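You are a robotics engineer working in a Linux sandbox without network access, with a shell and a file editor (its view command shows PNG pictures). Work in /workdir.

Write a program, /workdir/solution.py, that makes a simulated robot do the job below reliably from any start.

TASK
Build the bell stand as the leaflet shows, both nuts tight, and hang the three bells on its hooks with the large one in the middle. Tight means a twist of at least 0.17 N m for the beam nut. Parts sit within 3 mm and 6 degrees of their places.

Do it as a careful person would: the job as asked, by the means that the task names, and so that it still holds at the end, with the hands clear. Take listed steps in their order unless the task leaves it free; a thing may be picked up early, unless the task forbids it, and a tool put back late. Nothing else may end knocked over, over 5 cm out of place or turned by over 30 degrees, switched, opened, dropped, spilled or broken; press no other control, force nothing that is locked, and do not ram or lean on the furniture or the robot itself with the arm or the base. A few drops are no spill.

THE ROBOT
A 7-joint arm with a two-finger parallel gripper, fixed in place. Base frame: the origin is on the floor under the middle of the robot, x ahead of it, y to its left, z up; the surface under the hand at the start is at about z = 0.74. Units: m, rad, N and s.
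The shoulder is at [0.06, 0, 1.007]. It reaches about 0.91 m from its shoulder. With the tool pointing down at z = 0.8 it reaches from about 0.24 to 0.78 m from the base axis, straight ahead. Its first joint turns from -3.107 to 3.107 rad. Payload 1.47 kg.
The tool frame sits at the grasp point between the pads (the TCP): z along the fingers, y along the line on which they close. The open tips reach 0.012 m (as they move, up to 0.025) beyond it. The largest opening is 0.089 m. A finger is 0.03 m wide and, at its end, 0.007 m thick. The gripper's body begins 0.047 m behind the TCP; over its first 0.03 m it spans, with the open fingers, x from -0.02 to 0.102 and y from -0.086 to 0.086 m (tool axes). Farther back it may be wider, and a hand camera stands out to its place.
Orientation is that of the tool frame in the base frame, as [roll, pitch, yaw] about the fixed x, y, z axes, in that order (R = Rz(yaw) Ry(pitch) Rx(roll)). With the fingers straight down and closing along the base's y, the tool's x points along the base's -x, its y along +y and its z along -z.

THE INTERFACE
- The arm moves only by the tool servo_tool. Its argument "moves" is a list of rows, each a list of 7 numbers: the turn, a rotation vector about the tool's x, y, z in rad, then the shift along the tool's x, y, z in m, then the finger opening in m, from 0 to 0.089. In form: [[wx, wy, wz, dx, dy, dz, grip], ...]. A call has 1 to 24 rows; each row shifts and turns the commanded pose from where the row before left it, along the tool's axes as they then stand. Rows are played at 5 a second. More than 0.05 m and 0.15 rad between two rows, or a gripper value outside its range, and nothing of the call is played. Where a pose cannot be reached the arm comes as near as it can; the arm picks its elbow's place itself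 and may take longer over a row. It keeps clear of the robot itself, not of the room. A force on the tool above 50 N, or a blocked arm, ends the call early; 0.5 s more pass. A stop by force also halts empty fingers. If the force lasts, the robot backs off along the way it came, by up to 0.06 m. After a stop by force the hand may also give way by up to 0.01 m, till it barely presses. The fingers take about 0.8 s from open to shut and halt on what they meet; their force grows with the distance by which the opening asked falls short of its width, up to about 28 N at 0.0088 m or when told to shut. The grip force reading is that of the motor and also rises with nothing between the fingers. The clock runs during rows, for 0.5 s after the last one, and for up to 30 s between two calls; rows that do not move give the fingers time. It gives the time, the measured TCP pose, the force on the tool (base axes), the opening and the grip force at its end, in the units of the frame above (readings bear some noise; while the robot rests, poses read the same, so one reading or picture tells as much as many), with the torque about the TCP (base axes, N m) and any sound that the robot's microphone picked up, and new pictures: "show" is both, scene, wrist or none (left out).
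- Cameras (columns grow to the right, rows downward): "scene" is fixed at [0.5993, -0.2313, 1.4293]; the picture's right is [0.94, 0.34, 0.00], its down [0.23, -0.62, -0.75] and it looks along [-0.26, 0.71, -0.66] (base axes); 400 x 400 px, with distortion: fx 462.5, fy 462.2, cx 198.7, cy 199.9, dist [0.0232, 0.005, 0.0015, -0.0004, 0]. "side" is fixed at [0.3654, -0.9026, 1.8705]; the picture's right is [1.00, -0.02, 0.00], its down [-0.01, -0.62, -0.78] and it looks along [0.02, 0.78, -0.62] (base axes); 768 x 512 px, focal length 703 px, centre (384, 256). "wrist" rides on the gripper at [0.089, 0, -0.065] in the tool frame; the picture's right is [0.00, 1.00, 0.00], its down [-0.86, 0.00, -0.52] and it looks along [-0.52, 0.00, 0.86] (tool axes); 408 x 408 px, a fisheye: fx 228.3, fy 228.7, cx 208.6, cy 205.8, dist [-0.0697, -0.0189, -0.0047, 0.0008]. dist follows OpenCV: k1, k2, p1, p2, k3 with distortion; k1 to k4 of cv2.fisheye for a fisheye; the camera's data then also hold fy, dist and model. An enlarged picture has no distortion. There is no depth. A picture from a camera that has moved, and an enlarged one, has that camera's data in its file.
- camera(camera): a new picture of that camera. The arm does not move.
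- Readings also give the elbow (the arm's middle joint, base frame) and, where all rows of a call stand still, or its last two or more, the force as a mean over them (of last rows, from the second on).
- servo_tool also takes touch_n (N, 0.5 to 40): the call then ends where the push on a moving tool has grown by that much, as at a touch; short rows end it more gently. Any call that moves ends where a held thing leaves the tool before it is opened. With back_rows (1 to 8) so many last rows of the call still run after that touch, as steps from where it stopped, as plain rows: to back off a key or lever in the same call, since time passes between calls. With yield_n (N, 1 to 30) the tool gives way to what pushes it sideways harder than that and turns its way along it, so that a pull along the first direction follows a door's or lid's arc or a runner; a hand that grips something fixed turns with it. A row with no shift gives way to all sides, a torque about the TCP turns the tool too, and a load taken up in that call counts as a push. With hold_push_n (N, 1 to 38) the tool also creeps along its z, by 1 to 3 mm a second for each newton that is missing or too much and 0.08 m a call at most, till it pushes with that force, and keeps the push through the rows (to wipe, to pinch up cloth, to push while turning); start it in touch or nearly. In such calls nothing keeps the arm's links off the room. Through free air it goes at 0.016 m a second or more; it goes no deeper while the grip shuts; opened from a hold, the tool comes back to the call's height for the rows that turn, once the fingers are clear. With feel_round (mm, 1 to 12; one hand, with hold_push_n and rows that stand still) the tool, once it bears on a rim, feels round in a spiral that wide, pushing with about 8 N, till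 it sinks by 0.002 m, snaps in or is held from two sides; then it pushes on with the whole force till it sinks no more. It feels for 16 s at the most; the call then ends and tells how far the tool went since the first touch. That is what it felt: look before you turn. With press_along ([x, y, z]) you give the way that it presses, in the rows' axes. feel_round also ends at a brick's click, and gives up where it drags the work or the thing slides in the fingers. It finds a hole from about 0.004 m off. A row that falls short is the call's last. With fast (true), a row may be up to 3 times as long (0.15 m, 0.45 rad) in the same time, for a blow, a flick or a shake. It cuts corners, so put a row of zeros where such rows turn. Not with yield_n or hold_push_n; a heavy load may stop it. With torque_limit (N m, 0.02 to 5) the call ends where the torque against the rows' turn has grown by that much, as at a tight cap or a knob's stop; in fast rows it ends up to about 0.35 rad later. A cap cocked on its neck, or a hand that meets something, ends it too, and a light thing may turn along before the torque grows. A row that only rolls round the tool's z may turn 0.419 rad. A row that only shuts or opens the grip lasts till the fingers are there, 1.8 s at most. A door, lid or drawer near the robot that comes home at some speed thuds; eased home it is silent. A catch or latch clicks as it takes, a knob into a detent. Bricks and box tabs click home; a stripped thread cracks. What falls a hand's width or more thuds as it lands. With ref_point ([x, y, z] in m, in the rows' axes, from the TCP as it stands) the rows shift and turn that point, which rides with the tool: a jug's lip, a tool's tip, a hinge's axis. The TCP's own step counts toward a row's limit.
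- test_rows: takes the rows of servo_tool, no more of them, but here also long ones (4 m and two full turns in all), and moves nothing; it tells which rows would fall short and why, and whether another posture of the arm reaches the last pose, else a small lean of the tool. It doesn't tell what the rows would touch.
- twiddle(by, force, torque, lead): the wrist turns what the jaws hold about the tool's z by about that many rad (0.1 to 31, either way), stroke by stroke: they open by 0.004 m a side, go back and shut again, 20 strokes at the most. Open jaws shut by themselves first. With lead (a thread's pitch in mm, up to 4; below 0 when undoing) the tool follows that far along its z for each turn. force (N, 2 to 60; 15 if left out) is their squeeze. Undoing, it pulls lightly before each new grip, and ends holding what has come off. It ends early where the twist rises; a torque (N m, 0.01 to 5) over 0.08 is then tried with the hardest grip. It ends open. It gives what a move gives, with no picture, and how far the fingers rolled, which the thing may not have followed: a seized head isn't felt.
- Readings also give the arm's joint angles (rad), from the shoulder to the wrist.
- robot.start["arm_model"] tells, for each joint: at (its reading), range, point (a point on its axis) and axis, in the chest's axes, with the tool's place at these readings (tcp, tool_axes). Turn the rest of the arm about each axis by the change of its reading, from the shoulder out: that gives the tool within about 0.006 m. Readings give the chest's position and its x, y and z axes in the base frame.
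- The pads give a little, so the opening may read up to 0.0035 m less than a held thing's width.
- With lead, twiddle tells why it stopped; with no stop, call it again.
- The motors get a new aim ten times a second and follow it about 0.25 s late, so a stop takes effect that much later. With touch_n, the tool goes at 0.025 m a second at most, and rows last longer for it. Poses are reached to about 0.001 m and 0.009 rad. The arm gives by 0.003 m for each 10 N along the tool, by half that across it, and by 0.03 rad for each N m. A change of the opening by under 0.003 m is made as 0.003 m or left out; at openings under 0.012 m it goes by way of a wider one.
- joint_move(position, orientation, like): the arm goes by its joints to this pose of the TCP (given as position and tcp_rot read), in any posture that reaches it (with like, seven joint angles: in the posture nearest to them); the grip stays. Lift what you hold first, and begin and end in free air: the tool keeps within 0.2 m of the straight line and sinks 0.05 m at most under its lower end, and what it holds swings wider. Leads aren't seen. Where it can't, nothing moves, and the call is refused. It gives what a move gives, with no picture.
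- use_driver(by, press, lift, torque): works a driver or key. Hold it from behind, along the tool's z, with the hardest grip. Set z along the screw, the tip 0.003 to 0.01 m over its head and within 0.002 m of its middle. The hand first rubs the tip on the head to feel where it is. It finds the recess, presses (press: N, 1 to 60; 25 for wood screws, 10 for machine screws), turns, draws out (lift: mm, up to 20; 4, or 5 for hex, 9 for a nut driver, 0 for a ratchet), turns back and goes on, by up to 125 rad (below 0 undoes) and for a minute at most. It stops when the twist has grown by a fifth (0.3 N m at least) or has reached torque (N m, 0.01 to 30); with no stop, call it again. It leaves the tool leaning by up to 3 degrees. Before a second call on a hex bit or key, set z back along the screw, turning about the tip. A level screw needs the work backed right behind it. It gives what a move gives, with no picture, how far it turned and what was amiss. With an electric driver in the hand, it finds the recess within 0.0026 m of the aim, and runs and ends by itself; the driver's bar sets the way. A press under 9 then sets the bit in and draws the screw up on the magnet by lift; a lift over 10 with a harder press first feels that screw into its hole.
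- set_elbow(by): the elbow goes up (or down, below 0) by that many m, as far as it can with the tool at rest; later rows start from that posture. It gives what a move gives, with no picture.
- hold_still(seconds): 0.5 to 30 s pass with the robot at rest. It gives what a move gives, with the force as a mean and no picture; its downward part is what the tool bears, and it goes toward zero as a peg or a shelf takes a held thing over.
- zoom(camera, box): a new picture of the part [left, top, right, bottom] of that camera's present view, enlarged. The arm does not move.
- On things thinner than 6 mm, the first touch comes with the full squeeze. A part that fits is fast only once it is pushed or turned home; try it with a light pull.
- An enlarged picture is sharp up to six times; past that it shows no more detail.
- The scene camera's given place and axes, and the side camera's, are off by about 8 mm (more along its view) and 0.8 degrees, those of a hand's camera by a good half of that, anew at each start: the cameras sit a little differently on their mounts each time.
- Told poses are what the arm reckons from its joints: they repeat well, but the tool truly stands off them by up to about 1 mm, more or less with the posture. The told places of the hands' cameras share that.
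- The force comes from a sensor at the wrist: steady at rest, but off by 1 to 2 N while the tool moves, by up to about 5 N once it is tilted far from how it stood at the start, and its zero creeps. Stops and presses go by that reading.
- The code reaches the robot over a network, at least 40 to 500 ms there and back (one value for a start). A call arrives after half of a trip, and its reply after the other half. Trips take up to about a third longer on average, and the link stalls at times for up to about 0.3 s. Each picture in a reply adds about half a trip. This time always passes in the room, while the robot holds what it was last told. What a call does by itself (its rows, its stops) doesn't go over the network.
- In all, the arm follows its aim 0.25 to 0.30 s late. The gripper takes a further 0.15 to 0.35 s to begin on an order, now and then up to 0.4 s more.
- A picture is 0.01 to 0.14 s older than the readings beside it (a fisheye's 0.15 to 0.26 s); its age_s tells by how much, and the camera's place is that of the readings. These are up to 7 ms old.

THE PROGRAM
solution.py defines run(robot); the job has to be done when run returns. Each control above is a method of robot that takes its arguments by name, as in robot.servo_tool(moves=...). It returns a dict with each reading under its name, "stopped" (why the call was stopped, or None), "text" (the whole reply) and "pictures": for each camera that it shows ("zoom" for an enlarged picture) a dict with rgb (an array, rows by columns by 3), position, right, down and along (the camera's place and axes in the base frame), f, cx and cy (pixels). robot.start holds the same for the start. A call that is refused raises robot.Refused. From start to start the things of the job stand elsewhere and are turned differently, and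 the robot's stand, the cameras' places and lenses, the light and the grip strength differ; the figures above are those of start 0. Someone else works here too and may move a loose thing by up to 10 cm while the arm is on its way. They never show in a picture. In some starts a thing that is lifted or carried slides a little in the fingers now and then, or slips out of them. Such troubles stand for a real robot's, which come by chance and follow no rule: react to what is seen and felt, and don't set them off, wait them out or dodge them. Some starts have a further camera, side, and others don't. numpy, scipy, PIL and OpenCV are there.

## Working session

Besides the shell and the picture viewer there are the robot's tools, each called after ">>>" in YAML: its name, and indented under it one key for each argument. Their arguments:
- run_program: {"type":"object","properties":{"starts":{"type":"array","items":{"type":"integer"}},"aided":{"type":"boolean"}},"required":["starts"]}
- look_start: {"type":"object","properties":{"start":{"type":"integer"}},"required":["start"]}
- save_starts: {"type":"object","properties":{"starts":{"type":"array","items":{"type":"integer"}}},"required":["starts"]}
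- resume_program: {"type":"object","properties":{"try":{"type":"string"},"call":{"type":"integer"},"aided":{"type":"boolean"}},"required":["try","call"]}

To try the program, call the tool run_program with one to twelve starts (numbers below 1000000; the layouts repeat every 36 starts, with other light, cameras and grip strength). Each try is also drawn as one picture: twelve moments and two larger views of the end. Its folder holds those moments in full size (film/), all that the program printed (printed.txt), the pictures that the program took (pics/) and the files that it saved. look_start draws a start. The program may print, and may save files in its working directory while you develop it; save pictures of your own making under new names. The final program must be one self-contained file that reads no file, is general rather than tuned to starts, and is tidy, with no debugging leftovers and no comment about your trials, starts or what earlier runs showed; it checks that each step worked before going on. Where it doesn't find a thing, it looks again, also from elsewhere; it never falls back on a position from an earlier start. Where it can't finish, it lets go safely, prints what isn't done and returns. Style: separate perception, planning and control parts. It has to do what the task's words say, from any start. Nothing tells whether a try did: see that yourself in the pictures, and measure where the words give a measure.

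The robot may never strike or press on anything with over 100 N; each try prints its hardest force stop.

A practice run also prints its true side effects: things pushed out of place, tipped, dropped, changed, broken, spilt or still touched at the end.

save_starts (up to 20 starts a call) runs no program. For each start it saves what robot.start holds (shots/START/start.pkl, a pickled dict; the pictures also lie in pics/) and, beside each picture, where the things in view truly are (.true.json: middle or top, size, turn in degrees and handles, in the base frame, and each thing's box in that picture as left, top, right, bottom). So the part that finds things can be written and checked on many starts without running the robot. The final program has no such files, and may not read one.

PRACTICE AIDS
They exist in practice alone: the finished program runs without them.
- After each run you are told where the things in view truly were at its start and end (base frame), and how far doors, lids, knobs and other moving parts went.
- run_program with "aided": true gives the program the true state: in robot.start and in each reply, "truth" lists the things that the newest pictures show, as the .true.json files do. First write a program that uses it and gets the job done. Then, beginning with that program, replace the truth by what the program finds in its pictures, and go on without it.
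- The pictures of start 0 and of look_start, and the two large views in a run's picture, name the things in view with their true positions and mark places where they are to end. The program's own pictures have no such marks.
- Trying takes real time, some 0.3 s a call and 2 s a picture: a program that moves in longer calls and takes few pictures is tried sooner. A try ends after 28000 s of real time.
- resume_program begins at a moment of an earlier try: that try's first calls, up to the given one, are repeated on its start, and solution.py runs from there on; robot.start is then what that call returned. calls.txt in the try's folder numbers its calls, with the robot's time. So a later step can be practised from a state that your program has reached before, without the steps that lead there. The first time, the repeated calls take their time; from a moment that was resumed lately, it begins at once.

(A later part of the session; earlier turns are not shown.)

>>> run_program:
  starts: [8,9,14,15,16,18]
  aided: true

```text
start 8: the program ran to its end; ended at 1160 s after 687 calls; force stops 0; side effects: none; picture: runs/023_start8/film.png
truly, at the start (base frame, m): bell stand base middle [0.482, 0.473, 0.813], turned -38.0 degrees; hook beam middle [0.128, 0.64, 0.762], turned -42.0 degrees; brass pillar middle [0.363, 0.663, 0.792], turned -154.0 degrees; brass pillar middle [0.151, 0.795, 0.792], turned -44.0 degrees; small bell middle [0.49, 0.32, 0.77], turned -54.0 degrees; large bell middle [0.544, 0.258, 0.775], turned 66.0 degrees; small bell middle [0.497, 0.184, 0.77], turned -106.0 degrees; beam nut middle [0.411, 0.417, 0.752], turned -165.0 degrees; beam nut middle [0.243, 0.536, 0.752], turned -158.0 degrees; bell stand leaflet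 middle [0.632, 0.568, 0.873], turned -44.0 degrees
truly, at the end (base frame, m): bell stand base middle [0.482, 0.474, 0.813], turned -38.0 degrees; hook beam middle [0.471, 0.458, 0.888], turned -38.0 degrees; brass pillar middle [0.557, 0.416, 0.816], turned -176.0 degrees; brass pillar middle [0.407, 0.531, 0.816], turned -112.0 degrees; small bell middle [0.51, 0.419, 0.844], turned -40.0 degrees; large bell middle [0.467, 0.452, 0.838], turned 143.0 degrees; small bell middle [0.423, 0.486, 0.844], turned -41.0 degrees; beam nut middle [0.407, 0.532, 0.9], turned -138.0 degrees; beam nut middle [0.557, 0.416, 0.9], turned 39.0 degrees; bell stand leaflet middle [0.632, 0.568, 0.873], turned -44.0 degrees
[72] DROP pillar [137, -10, 202].
[105] ex pillar 0.72 [223, -22, 11] 92
[251] stopped in row 11: the held thing left the t
solution.py:983: RuntimeWarning: divide by zero encountered in divide
  u, v = (np.clip(view.focal * local[..., k] / local[..., 2] + view.centre[k] + 0.5,
[284] ex nut 0.95 [220, 11, 10] 123
[394] stopped in row 6: the held thing left the to
[431] ex nut 0.96 [242, 33, 12] 92
[471] DROP nut [-95, -1, 191].
[506] ex nut 0.89 [-95, -1, 161] 0
[522] DROP small bell [-91, 123, 92].
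[554] ex small bell 0.94 [-102, 112, 30] 0
[569] DROP large bell [-8, 101, 93].
[603] ex large bell 0.92 [1, 121, 36] 0
The stand is built and the bells hang.

start 9: the program ran to its end; ended at 879 s after 429 calls; force stops 0; side effects: bs pillar1 on the floor; bs nut0 is still touched; picture: runs/023_start9/film.png
truly, at the start (base frame, m): bell stand base middle [0.434, 0.06, 0.813], turned 39.0 degrees; hook beam middle [0.628, 0.447, 0.762], turned 143.0 degrees; brass pillar middle [0.38, 0.425, 0.792], turned 66.0 degrees; brass pillar middle [0.507, 0.304, 0.792], turned -38.0 degrees; small bell middle [0.493, -0.176, 0.77], turned -38.0 degrees; large bell middle [0.512, -0.102, 0.775], turned -5.0 degrees; small bell middle [0.369, -0.22, 0.77], turned 32.0 degrees; beam nut middle [0.387, 0.336, 0.752], turned 28.0 degrees; beam nut middle [0.493, 0.238, 0.752], turned -21.0 degrees; bell stand leaflet middle [0.683, 0.034, 0.873], turned -89.0 degrees
truly, at the end (base frame, m): bell stand base middle [0.434, 0.06, 0.813], turned 39.0 degrees; hook beam middle [0.442, 0.047, 0.881], turned 39.0 degrees; brass pillar middle [0.508, 0.119, 0.816], turned 91.0 degrees; brass pillar middle [0.291, -0.104, 0.012], turned -34.0 degrees; small bell middle [0.493, -0.176, 0.77], turned -38.0 degrees; large bell middle [0.512, -0.102, 0.775], turned -5.0 degrees; small bell middle [0.369, -0.22, 0.77], turned 32.0 degrees; beam nut middle [0.545, -0.007, 1.046], turned -21.0 degrees; beam nut middle [0.498, 0.313, 0.752], turned 73.0 degrees; bell stand leaflet middle [0.683, 0.034, 0.873], turned -89.0 degrees
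truly, parts that move: light switch rocker turns from -7 (shut) to 7 (open) degrees: 7 at the start, 7 to 7 on the way, 7 at the end
[86] DROP pillar [138, 10, 183].
[118] ex pillar 0.89 [199, 57, 11] 92
[234] ex base 0.78 [0, 0, 79] 0
[321] DROP nut [-111, -67, 120].
[353] ex nut 0.91 [-113, -81, 17] 0
[385] ex base 0.5 [0, 3, 92] 0
[385] the stand was not found.
[428] ex base 0.6 [0, 3, 92] 0
[428] the stand was not found.
t.name if m.seat else m.goal[:3,3].round(3),f'cost {m.cost:.1f} {time.process_time()-t:.1f}s'); return m
                             ~^^^^^^^^^
  File "solution.py", line 1619, in onward
    move = self.route(part, [grasp], ahead, count, room)
  File "solution.py", line 1641, in route
    options = self.seat_moves(part, grasp, seats, room)
  File "solution.py", line 1686, in seat_moves
    goals, seats = zip(*options)
    ^^^^^^^^^^^^
ValueError: not enough values to unpack (expected 2, got 0)

start 14: the program ran to its end; ended at 1230 s after 697 calls; force stops 0; side effects: bs nut1 was dropped, not set down; bs beam was dropped, not set down; bs pillar0 was dropped, not set down; bs nut0 was dropped, not set down; picture: runs/023_start14/film.png
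truly, at the start (base frame, m): bell stand base middle [0.376, 0.456, 0.813], turned -44.0 degrees; hook beam middle [0.2, 0.649, 0.762], turned -45.0 degrees; brass pillar middle [0.295, 0.634, 0.792], turned -52.0 degrees; brass pillar middle [-0.016, 0.629, 0.792], turned 21.0 degrees; small bell middle [0.319, 0.342, 0.77], turned 117.0 degrees; large bell middle [0.383, 0.287, 0.775], turned 164.0 degrees; small bell middle [0.473, 0.313, 0.77], turned 72.0 degrees; beam nut middle [0.176, 0.507, 0.752], turned -55.0 degrees; beam nut middle [0.025, 0.58, 0.752], turned -132.0 degrees; bell stand leaflet middle [0.554, 0.498, 0.873], turned -45.0 degrees
truly, at the end (base frame, m): bell stand base middle [0.376, 0.457, 0.813], turned -44.0 degrees; hook beam middle [0.365, 0.446, 0.89], turned -45.0 degrees; brass pillar middle [0.308, 0.524, 0.816], turned -4.0 degrees; brass pillar middle [0.445, 0.391, 0.816], turned -143.0 degrees; small bell middle [0.319, 0.342, 0.77], turned 117.0 degrees; large bell middle [0.383, 0.286, 0.775], turned 163.0 degrees; small bell middle [0.473, 0.313, 0.77], turned 72.0 degrees; beam nut middle [0.444, 0.391, 0.9], turned -41.0 degrees; beam nut middle [0.465, 0.435, 0.763], turned -130.0 degrees; bell stand leaflet middle [0.555, 0.498, 0.873], turned -45.0 degrees
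[98] DROP pillar [95, 0, 221].
[131] ex pillar 0.87 [174, 45, 12] 92
[174] DROP beam [37, 38, 190].
[208] ex beam 0.86 [58, 68, 22] 0
[216] the fingers missed the beam.
[253] ex beam 0.93 [65, 73, 22] 0
[294] stopped in row 11: the held thing left the t
[324] ex nut 0.97 [167, 101, 10] 123
[377] the nut has left the hand.
[410] ex nut 0.94 [-78, -46, 23] 48
[443] stopped in row 14: the held thing left the t
[474] ex nut 0.99 [192, 126, 12] 92
[487] the nut has left the hand.
[517] ex nut 0.98 [188, 142, 12] 90
[554] DROP nut [-49, 44, 183].
[586] ex nut 0.98 [-156, 83, 10] 123
nudge None
[663] no way was found to move the nut.
[696] ex nut 0.92 [-78, -46, 23] 49
nudge None
[696] no way was found to move the nut.
Not done: the second nut, the large bell, the first small bell, the second small bell.

start 15: the program ran to its end; ended at 1269 s after 639 calls; force stops 0; side effects: none; picture: runs/023_start15/film.png
truly, at the start (base frame, m): bell stand base middle [0.251, 0.391, 0.813], turned -171.0 degrees; hook beam middle [0.192, 0.792, 0.762], turned 124.0 degrees; brass pillar middle [0.02, 0.578, 0.792], turned -129.0 degrees; brass pillar middle [0.05, 0.465, 0.792], turned 42.0 degrees; small bell middle [0.16, 0.516, 0.77], turned -91.0 degrees; large bell middle [0.37, 0.266, 0.775], turned -114.0 degrees; small bell middle [0.436, 0.316, 0.77], turned 156.0 degrees; beam nut middle [0.201, 0.647, 0.752], turned -14.0 degrees; beam nut middle [0.083, 0.542, 0.752], turned -23.0 degrees; bell stand leaflet middle [0.454, 0.529, 0.873], turned -45.0 degrees
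truly, at the end (base frame, m): bell stand base middle [0.251, 0.391, 0.813], turned -171.0 degrees; hook beam middle [0.249, 0.408, 0.89], turned -171.0 degrees; brass pillar middle [0.157, 0.375, 0.816], turned -87.0 degrees; brass pillar middle [0.346, 0.406, 0.816], turned 75.0 degrees; small bell middle [0.302, 0.426, 0.846], turned 9.0 degrees; large bell middle [0.247, 0.418, 0.841], turned 9.0 degrees; small bell middle [0.193, 0.41, 0.846], turned 10.0 degrees; beam nut middle [0.345, 0.406, 0.9], turned -164.0 degrees; beam nut middle [0.158, 0.375, 0.9], turned 173.0 degrees
truly, parts that move: light switch rocker turns from -7 (shut) to 7 (open) degrees: 7 at the start, 7 to 7 on the way, 7 at the end
[74] DROP pillar [-92, 7, 220].
[108] ex pillar 0.85 [-76, 34, 64] 0
[146] stopped in row 16: the held thing left the t
[177] ex pillar 0.93 [43, 73, 52] 0
[233] DROP beam [8, 125, 103].
[266] ex beam 0.96 [-14, 154, 22] 0
[308] the nut has left the hand.
[338] ex nut 0.97 [-142, 175, 12] 94
[447] DROP nut [41, 119, 103].
[479] ex nut 0.92 [39, 123, 17] 0
[521] DROP small bell [-54, 90, 88].
[552] ex small bell 0.95 [-42, 86, 30] 0
The stand is built and the bells hang.

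start 16: the program ran to its end; ended at 469 s after 229 calls; force stops 0; side effects: none; picture: runs/023_start16/film.png
truly, at the start (base frame, m): bell stand base middle [0.459, 0.272, 0.813], turned 87.0 degrees; hook beam middle [0.59, 0.568, 0.762], turned 99.0 degrees; brass pillar middle [0.373, 0.626, 0.792], turned -20.0 degrees; brass pillar middle [0.376, 0.428, 0.792], turned -130.0 degrees; small bell middle [0.458, 0.036, 0.77], turned 8.0 degrees; large bell middle [0.36, -0.004, 0.775], turned 86.0 degrees; small bell middle [0.328, 0.171, 0.77], turned 108.0 degrees; beam nut middle [0.6, 0.339, 0.752], turned -30.0 degrees; beam nut middle [0.294, 0.467, 0.752], turned -65.0 degrees; bell stand leaflet middle [0.635, 0.07, 0.873], turned -87.0 degrees
truly, at the end (base frame, m): bell stand base middle [0.459, 0.272, 0.813], turned 87.0 degrees; hook beam middle [0.46, 0.324, 0.759], turned 49.0 degrees; brass pillar middle [0.464, 0.367, 0.816], turned -112.0 degrees; brass pillar middle [0.455, 0.177, 0.816], turned 44.0 degrees; small bell middle [0.458, 0.036, 0.77], turned 8.0 degrees; large bell middle [0.36, -0.004, 0.775], turned 86.0 degrees; small bell middle [0.328, 0.171, 0.77], turned 108.0 degrees; beam nut middle [0.6, 0.339, 0.752], turned -30.0 degrees; beam nut middle [0.294, 0.467, 0.752], turned -65.0 degrees; bell stand leaflet middle [0.635, 0.07, 0.873], turned -87.0 degrees
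[66] DROP pillar [-88, 15, 220].
[97] ex pillar 0.93 [-79, 28, 64] 0
[168] DROP beam [83, -54, 169].
[198] ex beam 0.85 [52, 2, 19] 137
nudge None
[198] no way was found to move the beam.
[227] ex beam 0.86 [52, 2, 19] 137
nudge None
[227] no way was found to move the beam.
Not done: the beam, the first nut, the second nut, the large bell, the first small bell, the second small bell.

start 18: the program ran to its end; ended at 2582 s after 1357 calls; force stops 0; side effects: bs bell2 on the floor; bs pillar1 was dropped, not set down; bs beam was dropped, not set down; bs bell2 was dropped, not set down; picture: runs/023_start18/film.png
truly, at the start (base frame, m): bell stand base middle [0.37, 0.462, 0.813], turned -46.0 degrees; hook beam middle [0.23, 0.769, 0.762], turned 24.0 degrees; brass pillar middle [0.16, 0.555, 0.792], turned -99.0 degrees; brass pillar middle [0.286, 0.613, 0.792], turned 174.0 degrees; small bell middle [0.388, 0.319, 0.77], turned 116.0 degrees; large bell middle [0.466, 0.185, 0.775], turned -13.0 degrees; small bell middle [0.266, 0.414, 0.77], turned -84.0 degrees; beam nut middle [0.134, 0.516, 0.752], turned 136.0 degrees; beam nut middle [0.236, 0.569, 0.752], turned -172.0 degrees
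truly, at the end (base frame, m): bell stand base middle [0.37, 0.462, 0.813], turned -46.0 degrees; hook beam middle [0.357, 0.449, 0.89], turned -46.0 degrees; brass pillar middle [0.435, 0.393, 0.816], turned -161.0 degrees; brass pillar middle [0.304, 0.53, 0.816], turned 49.0 degrees; small bell middle [0.312, 0.482, 0.846], turned 133.0 degrees; large bell middle [0.35, 0.443, 0.841], turned -47.0 degrees; small bell middle [-0.04, 0.346, 0.011], turned -118.0 degrees; beam nut middle [0.435, 0.393, 0.9], turned 57.0 degrees; beam nut middle [0.304, 0.53, 0.9], turned -33.0 degrees; bell stand leaflet middle [0.562, 0.516, 0.873], turned -39.0 degrees
[98] DROP pillar [115, -6, 221].
[131] ex pillar 0.61 [195, -9, 12] 92
[219] DROP beam [52, 51, 180].
[253] ex beam 0.97 [53, 78, 22] 0
[319] ex nut 0.96 [169, 22, 12] 92
[355] stopped in row 6: the held thing left the to
[388] ex nut 0.93 [218, 2, 10] 124
[787] stopped in row 8: the held thing left the to
[820] ex nut 0.92 [157, 26, 10] 124
[918] stopped in row 19: the held thing left the t
[950] ex nut 0.91 [154, -17, 10] 126
[1108] stopped in row 11: the held thing left the t
[1126] ex small bell 0.21 [-57, 25, 108] 0
[1170] ex small bell 0.31 [-9, -9, 32] 9
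[1203] ex small bell 0.48 [27, 4, 45] 53
[1246] ex small bell 0.36 [-19, -3, 46] 19
[1280] ex small bell 0.37 [-50, 28, 108] 7
[1280] no small bell was found.
[1323] ex small bell 0.52 [-13, -4, 45] 15
[1355] ex small bell 0.37 [14, -23, 23] 108
[1355] no small bell was found.
Not done: the second small bell.
```

```bash
cd /workdir && wc -l src/*.py && ls runs | tail -20
```

```text
   122 src/10_head.py
   373 src/20_models.py
   770 src/30_perception.py
   656 src/40_planning.py
   108 src/50_control.py
   461 src/60_job.py
   148 src/90_dev.py
  2638 total
020_start6
020_start7
020_start8
020_start9
021_start10
021_start12
021_start2
021_start3
022_start11
022_start13
022_start17
022_start2
022_start3
022_start7
023_start14
023_start15
023_start16
023_start18
023_start8
023_start9
```

```bash
cd /workdir && cat src/60_job.py
```

```text
# ======================================================================================
# The job
# ======================================================================================

MOST_STEPS, MOST_SETBACKS = 200, 15  # in all, and since a part last went into its seat
SNUG, TIGHT, FULL_TWIST = 0.08, 0.18, 0.35  # N m


class Job:
    """Goes through the leaflet's steps, and checks each before it begins the next."""

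    def __init__(self, robot):
        self.scene, self.hand, self.arm = Scene(), Hand(robot), Arm(robot.start)
        self.eyes, self.planner = Eyes(robot, self.hand, self.scene), Planner(self.scene, self.arm)
        self.move = None  # what is being done with the part in the hand
        self.tries = 0  # how often it has been offered to its seat
        self.way_out = []  # poses that lead from a tight place back to free air

    # ---- getting about

    def travel(self, tool, opening=OPEN):
        """Go to a pose in free air on a clear path; an empty hand arrives so far open."""
        hand, planner = self.hand, self.planner
        if not self.scene.held:
            hand.fingers(min(opening, hand.opening))
            self.follow(planner.path(hand.joints, tool, round(max(hand.width, opening), 3)), tool)
            hand.fingers(opening)
        elif stops := planner.low_way(hand.aim, tool, round(hand.width, 3)):
            hand.go(stops)
        else:
            self.follow(planner.path(hand.joints, tool, round(hand.width, 3)), tool)

    def follow(self, postures, tool):
        for pose, joints in zip([*self.arm.forward(np.array(postures))[0][:-1], tool], postures):
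            self.hand.swing(pose, joints)

    def lookouts(self, bearings):
        """Go from pose to pose high over the table, for a wide view on each bearing."""
        for bearing in np.array(bearings) * DEG:
            tool = hand_pose(self.arm.shoulder + 0.47 * heading(bearing) + 0.075 * Z, bearing, 28 * DEG)
            with contextlib.suppress(NoWay):
                if self.scene.leaflet is None:
                    self.follow(in_steps([self.hand.joints, self.arm.solve([tool])[0][0]]), tool)
                else:
                    self.travel(tool)
                yield

    def looks_at(self, point, count, distance=0.3):
        """Go to poses from which the camera sees a point, each from another side."""
        options, chosen = self.planner.viewpoints(point, distance, self.hand.joints), []
        while options and len(chosen) < count:
            novelty = [min((np.linalg.norm(turn_between(tool, other) * (2, 2, 1)) for other in chosen),
                           default=0) for tool in options]
            tool = options.pop(np.argmax(novelty))
            with contextlib.suppress(NoWay):
                self.travel(tool)
                chosen.append(tool)
                yield

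    # ---- finding the things

    def survey(self):
        """Find the leaflet and the base, calibrate the camera on the base, and find the parts."""
        hand, eyes, scene = self.hand, self.eyes, self.scene
        if scene.leaflet is None:
            hand.go([shift(max(scene.table + 0.35 - hand.pose[2, 3], 0) * Z) @ hand.pose], 0.04)
        views = []
        for bearings in ([85, 55, 25, -5], [-30, 10, 40, 70, 100]):
            views += [eyes.view() for _ in self.lookouts(bearings)]
            if eyes.size_up(views):
                break
        else:
            raise NotFound("the leaflet or the base was not found")
        base = scene.first("base")
        closer = [eyes.view(base.points[::10], 0.02) for _ in self.looks_at(base.centre - 0.03 * Z, 6, 0.33)]
        if not eyes.calibrate(closer):
            raise Trouble("the camera could not be calibrated")
        scene.leaflet = find_leaflet(views, scene.table)
        scene.wall = find_wall(views, scene.leaflet)
        self.search()
        scene.mark_ground()

    def search(self):
        """Look for missing parts: where they were last seen, over the whole table, at odd places."""
        scene, odd_places = self.scene, []
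        while scene.last_seen:
            self.hunt(*scene.last_seen.popitem())
        for _ in self.lookouts([-5, 25, 55, 85, 100, 70, 40, 10, -30] if scene.missing() else []):
            odd_places += self.eyes.scan()
            if not scene.missing():
                return
        places = [apply(scene.first("base").pose, [x, 0, 0.05]) for x in (-0.08, 0.08)]
        for place in odd_places:
            if all(np.linalg.norm((place - other)[:2]) > 0.1 for other in places):
                places.insert(-2, place)
        for place, kind in itertools.product(places[-6:], scene.missing()):
            self.hunt(kind, place)

    def hunt(self, kind, place):
        """Look round a place for a missing part, which may lean on another or be in a seat."""
        scene, part = self.scene, Part(kind, shift(place))
        if kind in scene.missing() and self.examine(part, place):
            part.seat = next((seat for seat in scene.open_seats()
                              if seat.kind == kind and scene.is_seated(part.pose, seat)), None)
            scene.parts.append(part)

    def examine(self, part, place):
        """Measure a part from several sides, first widely round a place. Returns whether it is there."""
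        below = np.array([*place[:2], self.scene.table])
        region = [place] + [below + 0.11 * heading(bearing * DEG) for bearing in range(0, 360, 45)]
        views = [self.eyes.view(np.array(region), part.shape.radius / 2)
                 for _ in self.looks_at((place + 3 * below) / 4, 4, 0.28 + part.shape.radius / 2)]
        if self.eyes.examine(views, part, place, 0.13) < 0.55:
            return False
        views = [self.eyes.view(part.centre[None], part.shape.radius + 0.015)
                 for _ in self.looks_at(part.centre, 4, 0.2 + part.shape.radius)]
        return self.eyes.examine(views, part, part.centre, 0.02) > 0.64

    def find_stand(self):
        """Look for the stand round where it was."""
        stand = self.scene.whole_stand()
        if not self.examine(stand, stand.centre):
            raise NotFound("the stand was not found")
        self.scene.move_base(stand.pose)

    def find_again(self, part, search):
        """Measure where a part rests that the hand has just left, or look round for it."""
        if not self.eyes.locate(part, search):
            self.scene.lose(part)
            self.eyes.scan()

    # ---- taking a part

    def fetch(self):
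        """Take up the next part, or move it to where it can be taken."""
        scene, planner = self.scene, self.planner
        seats = scene.open_seats()
        parts = [part for part in scene.loose() if part.kind in {seat.kind for seat in seats}]
        if not parts:
            missing = scene.missing()
            self.search()
            if scene.missing() == missing and seats[0].kind not in {part.kind for part in scene.loose()}:
                raise NotFound(f"no {seats[0].kind} was found")
            return
        plan = planner.next_move(parts, seats, self.hand.joints)
        if plan is None:
            return planner.shunned.clear() if planner.shunned else self.nudge(parts)
        part, self.move = plan
        grasp = self.move.grasp
        if (self.come_to(part, part.pose @ inverse(grasp.grip), grasp.opening)
                and planner.pick_room(part, grasp, Room(scene, self.arm, part)) > -1 * MM):
            self.pick(part, grasp)
            if grasp.drag:
                self.slide(part)

    def come_to(self, part, tool, opening):
        """Bring the hand before a pose at a part. Returns whether the part is still as it was."""
        scene, before, known = self.scene, part.pose, len(self.scene.parts)
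        self.planner.attempt = tool
        self.travel(tool @ BACK_OFF, opening)
        self.eyes.scan()
        if part in scene.parts:
            plain = self.eyes.locate(part, needed=0.8) and (part.lies_plainly or not scene.by_plate(part))
            if not plain and not part.examined:
                scene.lose(part)
        return (part in scene.parts and len(scene.parts) >= known
                and near(before, part.pose, 12 * MM, 15 * DEG))

    def nudge(self, parts):
        """Push or roll a part out that lies too close to something for the fingers to get round it."""
        hand, scene = self.hand, self.scene
        part, nudge = next(((part, nudge) for part in parts if (nudge := self.planner.nudge(part))),
                           (parts[0], None))
        if nudge is None:
            scene.lose(part)
            raise NotFound(f"no way was found to move the {part.kind}")
        before = part.centre
        if not self.come_to(part, nudge.tool, 0.0):
            return
        start = shift(part.centre - before) @ nudge.tool
        part.pose = shift(nudge.way / 2) @ part.pose
        scene.lose(part)
        if nudge.pressing:
            self.reach_in(shift(3 * MM * Z) @ start)
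            hand.feel([shift(-3 * MM * Z) @ start], 2.0)
            hand.line([shift(nudge.way) @ hand.aim], 3 * MM, hold_push_n=4.0)
            hand.aim, self.way_out = hand.pose, [hand.pose @ BACK_OFF]
        else:
            self.reach_in(start)
            hand.line([shift(nudge.way) @ start], 3 * MM, touch_n=6.0)
            self.way_out = [start, start @ BACK_OFF]
        self.back_out()

    def reach_in(self, tool):
        """Bring the open fingers gently round something."""
        self.way_out = [tool @ BACK_OFF]
        self.hand.go([tool @ blend(np.eye(4), BACK_OFF, 0.65)])
        if not self.hand.feel([tool]):
            raise Trouble("the fingers met something on their way in")

    def pick(self, part, grasp):
        hand, scene = self.hand, self.scene
        part.examined = False
        self.reach_in(part.pose @ inverse(grasp.grip))
        hand.fingers(0.0)
        if hand.empty or not (grasp.drag or -6 * MM < hand.width - grasp.width < 3 * MM):
            raise Trouble(f"the fingers missed the {part.kind}")
        self.move = self.move._replace(grasp=grasp._replace(width=hand.width))
        scene.held, scene.grip, self.tries = part, grasp.grip, 0
        self.way_out = [LIFT @ hand.aim]

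    def let_go(self, opening):
        """Open the fingers and back the hand off."""
        hand, scene = self.hand, self.scene
        if scene.held:
            scene.held.pose, scene.held = hand.pose @ scene.grip, None
        hand.fingers(opening)
        self.way_out = [hand.aim @ BACK_OFF]
        self.back_out()

    def back_out(self):
        """Leave a tight place, unless something has a firm hold on the hand."""
        stops, self.way_out = self.way_out, []
        if stops and not self.hand.feel(stops, 12.0) and "force" in self.hand.reading["stopped"]:
            self.way_out = stops[-1:]
            raise Trouble("the hand was held back")

    def slide(self, part):
        *level, down = self.planner.way_to_goal(part, self.move)
        if self.hand.feel(level, 10.0):
            self.hand.feel([down], 3.0)
        self.let_go(self.move.grasp.opening)
        self.find_again(part, 15 * MM)

    # ---- placing a part

    def deliver(self, seats):
        """Bring the part in the hand to its seat, or to the table for a better grasp."""
        part = self.scene.held
        self.back_out()
        self.carry(part, [seat for seat in seats if seat.kind == part.kind])
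        if self.move.seat is None:
            return self.put_down(part)
        self.tries += 1
        (self.hang if part.kind in BELLS else self.lower_on_rods)(part)
        self.let_go(self.move.grasp.opening)
        part.seat = self.move.seat
        part.pose = shift(THREAD * (part.kind == "nut") * Z) @ self.move.goal
        self.confirm(part)

    def check_grip(self):
        """Measure how the part lies in the hand. If it has slid, its goal has to be chosen anew."""
        hand, scene, grasp = self.hand, self.scene, self.move.grasp
        self.eyes.check_grip()
        if hand.empty:
            raise Trouble(f"the {scene.held.kind} has left the hand")
        steady = near(grasp.grip, scene.grip, 6 * MM, 4 * DEG) and abs(hand.width - grasp.width) < 1.5 * MM
        self.move = self.move._replace(grasp=grasp._replace(grip=scene.grip, width=hand.width),
                                       goal=self.move.goal if steady else None)

    def goal_holds(self, part):
        return (self.move.goal is not None
                and self.planner.place_room(part, self.move, Room(self.scene, self.arm)) > -1 * MM)

    def carry(self, part, seats):
        """Bring the part before its goal, and measure both from there."""
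        eyes, planner, base = self.eyes, self.planner, self.scene.first("base")
        self.check_grip()
        for _ in range(5):
            if not self.goal_holds(part):
                self.move = planner.onward(self.move.grasp, seats, self.tries < 3)
            before, stops = base.pose, planner.way_to_goal(part, self.move)
            planner.attempt = stops[-1]
            self.travel(stops[0])
            eyes.scan()
            if self.move.seat and eyes.check_stand():
                self.move = self.move._replace(goal=base.pose @ inverse(before) @ self.move.goal)
            elif self.move.seat:
                self.move = self.move._replace(goal=None)
                self.find_stand()
            self.check_grip()
            if self.goal_holds(part) and near(stops[0], planner.way_to_goal(part, self.move)[0], 0.01, 0.14):
                return
        raise Trouble(f"the {part.kind} did not get to its place")

    def put_down(self, part):
        tool = self.move.goal @ inverse(self.scene.grip)
        self.way_out = [LIFT @ tool]
        self.hand.go([shift(0.015 * Z) @ tool])
        self.hand.feel([shift(-0.7 * MM * Z) @ tool], 3.0)
        self.let_go(self.move.grasp.opening)
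        part.pose = self.planner.at_rest(part.pose)
        self.find_again(part, 10 * MM)

    def short_of_goal(self):
        """How far the held part is above its goal."""
        self.hand.settle()
        if self.hand.empty:
            raise Trouble(f"the {self.scene.held.kind} has left the hand")
        return (self.hand.pose @ self.scene.grip)[2, 3] - self.move.goal[2, 3]

    def lower_on_rods(self, part):
        """Lower a pillar or the beam over the rods till it bears, or start a nut on its thread."""
        hand, hover = self.hand, self.planner.way_to_goal(part, self.move)[0]
        holes = [(x, 0, 0) for x in (-ROD_OFFSET, ROD_OFFSET)] if part.kind == "beam" else [(0, 0, 0)]
        entry = shift(-18 * MM * Z) @ hover
        hand.go([hover, entry], 5 * MM)
        hand.trim(entry, apply(self.scene.grip, holes))
        self.way_out = [hover]
        at_tip = ROD_TOP - SEAT_HEIGHT[part.kind] - 4 * MM
        for attempt in range(5):
            if attempt:
                hand.feel_round((5 if self.short_of_goal() > at_tip else 2.5) * MM)
            hand.feel([shift(-(self.short_of_goal() + 4 * MM) * Z) @ hand.aim], 5.0)
            if self.start_thread() if part.kind == "nut" else self.short_of_goal() < 2.5 * MM:
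                return
        raise Trouble(f"the {part.kind} did not go onto its rod")

    def start_thread(self):
        """Turn the nut onto the rod's tip. Returns whether it then stands a light pull."""
        hand = self.hand
        if self.short_of_goal() > THREAD + 1.4 * MM:
            return False
        turn = np.clip(2.6 - hand.joints[6], 0, 1.5)
        start = hand.aim
        hand.go([start @ spin(turn * Z) @ shift(turn / (2 * np.pi) * PITCH * Z)])
        caught = not hand.line([shift(3 * MM * Z) @ hand.aim], 0.5 * MM, touch_n=3.0)
        if not caught:
            hand.go([shift(3 * MM * Z) @ start])
            hand.feel([shift(-2 * MM * Z) @ start])
        return caught

    def hang(self, part):
        """Pass a bell's ring over its hook and lower it into the hook's dip."""
        hand, stops = self.hand, self.planner.way_to_goal(part, self.move)
        hand.go([stops[0], blend(stops[0], stops[1], 0.5)])
        for k in range(1, len(stops)):
            self.way_out = stops[:k][::-1]
            if not hand.feel([stops[k]], 3.0) and not near(hand.pose, stops[-1], 3.5 * MM, 5 * DEG):
                raise Trouble(f"the {part.kind} met something on its way to the hook")
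        self.short_of_goal()

    def tighten(self, nut):
        """Run a started nut down to the beam and twist it as hard as the fingers can."""
        hand, scene = self.hand, self.scene
        tool = self.planner.nut_grasp(nut, hand.joints)
        self.travel(tool @ BACK_OFF, NUT_OPENING)
        self.confirm(nut)
        tool = shift(nut.pose[:3, 3] - (tool @ NUT_GRIP)[:3, 3]) @ tool
        self.travel(tool @ BACK_OFF, NUT_OPENING)
        self.reach_in(tool)
        gap = nut.pose[2, 3] - scene.seat_pose(nut.seat)[2, 3]
        firm = False
        if hand.screw(2 * np.pi * (gap + 1.2 * MM) / PITCH, SNUG, PITCH):
            for _ in range(3):
                hand.screw(7.0, FULL_TWIST)
                if firm := hand.screw(0.8, TIGHT):
                    break
        nut.pose = shift((hand.pose[2, 3] - tool[2, 3]) * Z) @ nut.pose
        self.let_go(NUT_OPENING)
        self.confirm(nut)
        nut.tight = firm and nut.pose[2, 3] - scene.seat_pose(nut.seat)[2, 3] < 1.5 * MM
        if not nut.tight:
            raise Trouble(f"the {nut.seat.name} is not tight yet")

    # ---- checking

    def confirm(self, part):
        """Make sure that a part is in its seat, by looks from other sides if need be."""
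        for _ in itertools.chain([None], self.looks_at(part.centre, 4, 0.22)):
            if self.eyes.check_seat(part):
                return
        self.find_stand()
        if not self.eyes.check_seat(part):
            self.scene.lose(part)
            raise Trouble(f"the {part.seat.name} is not in its place")

    def inspect(self):
        """Look the finished stand over."""
        beam = self.scene.first("beam")
        for _ in self.looks_at(apply(beam.pose, [0, -0.03, -0.03]), 1):
            self.eyes.check_stand()
        for seat in itertools.chain(*STEPS[2:]):
            self.confirm(self.scene.in_seat(seat))

    # ---- the whole

    def step(self):
        """Do the next thing that is due. Returns whether the job is done."""
        scene = self.scene
        seats = scene.open_seats()
        if scene.ground is None:
            self.survey()
        elif scene.held:
            self.deliver(seats)
        elif scene.last_seen:
            self.search()
        elif scene.slack_nuts():
            self.tighten(scene.slack_nuts()[0])
        elif seats:
            self.fetch()
        else:
            self.inspect()
            return True
        return False

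    def recover(self):
        """After a setback, get the hand back to free air, with its part if that comes along."""
        hand, scene = self.hand, self.scene
        self.planner.shun_attempt()
        hand.settle()
        if scene.held:
            self.move = self.move._replace(goal=None)
            with contextlib.suppress(Trouble):
                if not hand.empty:
                    return self.back_out()
            hand.settle()
            scene.held.pose = hand.pose @ scene.grip
            scene.lose(scene.held)
            scene.held, self.way_out = None, [hand.pose @ BACK_OFF]
        if not hand.empty:
            hand.fingers(min(hand.width + 14 * MM, OPEN))
        with contextlib.suppress(Trouble):
            self.back_out()
        self.way_out = []

    def withdraw(self):
        """Put down what is still held, and leave the table with the hand open and high."""
        self.recover()
        if self.scene.held:
            self.deliver([])
        next(self.lookouts([np.clip(self.hand.joints[0] / DEG, -30, 90), 30]), None)
        return True

    def persist(self, action, patience):
        """Repeat an action till it tells that it is done, or till setbacks wear the patience out."""
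        left, shaken, least_undone = patience, False, len(self.scene.undone())
        for _ in range(MOST_STEPS):
            try:
                if shaken:
                    self.recover()
                shaken = False
                if action():
                    return
            except Exception as trouble:
                print(f"Setback: {trouble}.")
                left, shaken = left - (5 if isinstance(trouble, NotFound) else 1), True
                if left <= 0:
                    return
            if len(self.scene.undone()) < least_undone:
                left, least_undone = patience, len(self.scene.undone())

    def run(self):
        self.persist(self.step, MOST_SETBACKS)
        self.persist(self.withdraw, 3)
        left = self.scene.undone()
        print("Not done: " + ", ".join(left) + "." if left else "The stand is built and the bells hang.")


def run(robot):
    Job(robot).run()
```

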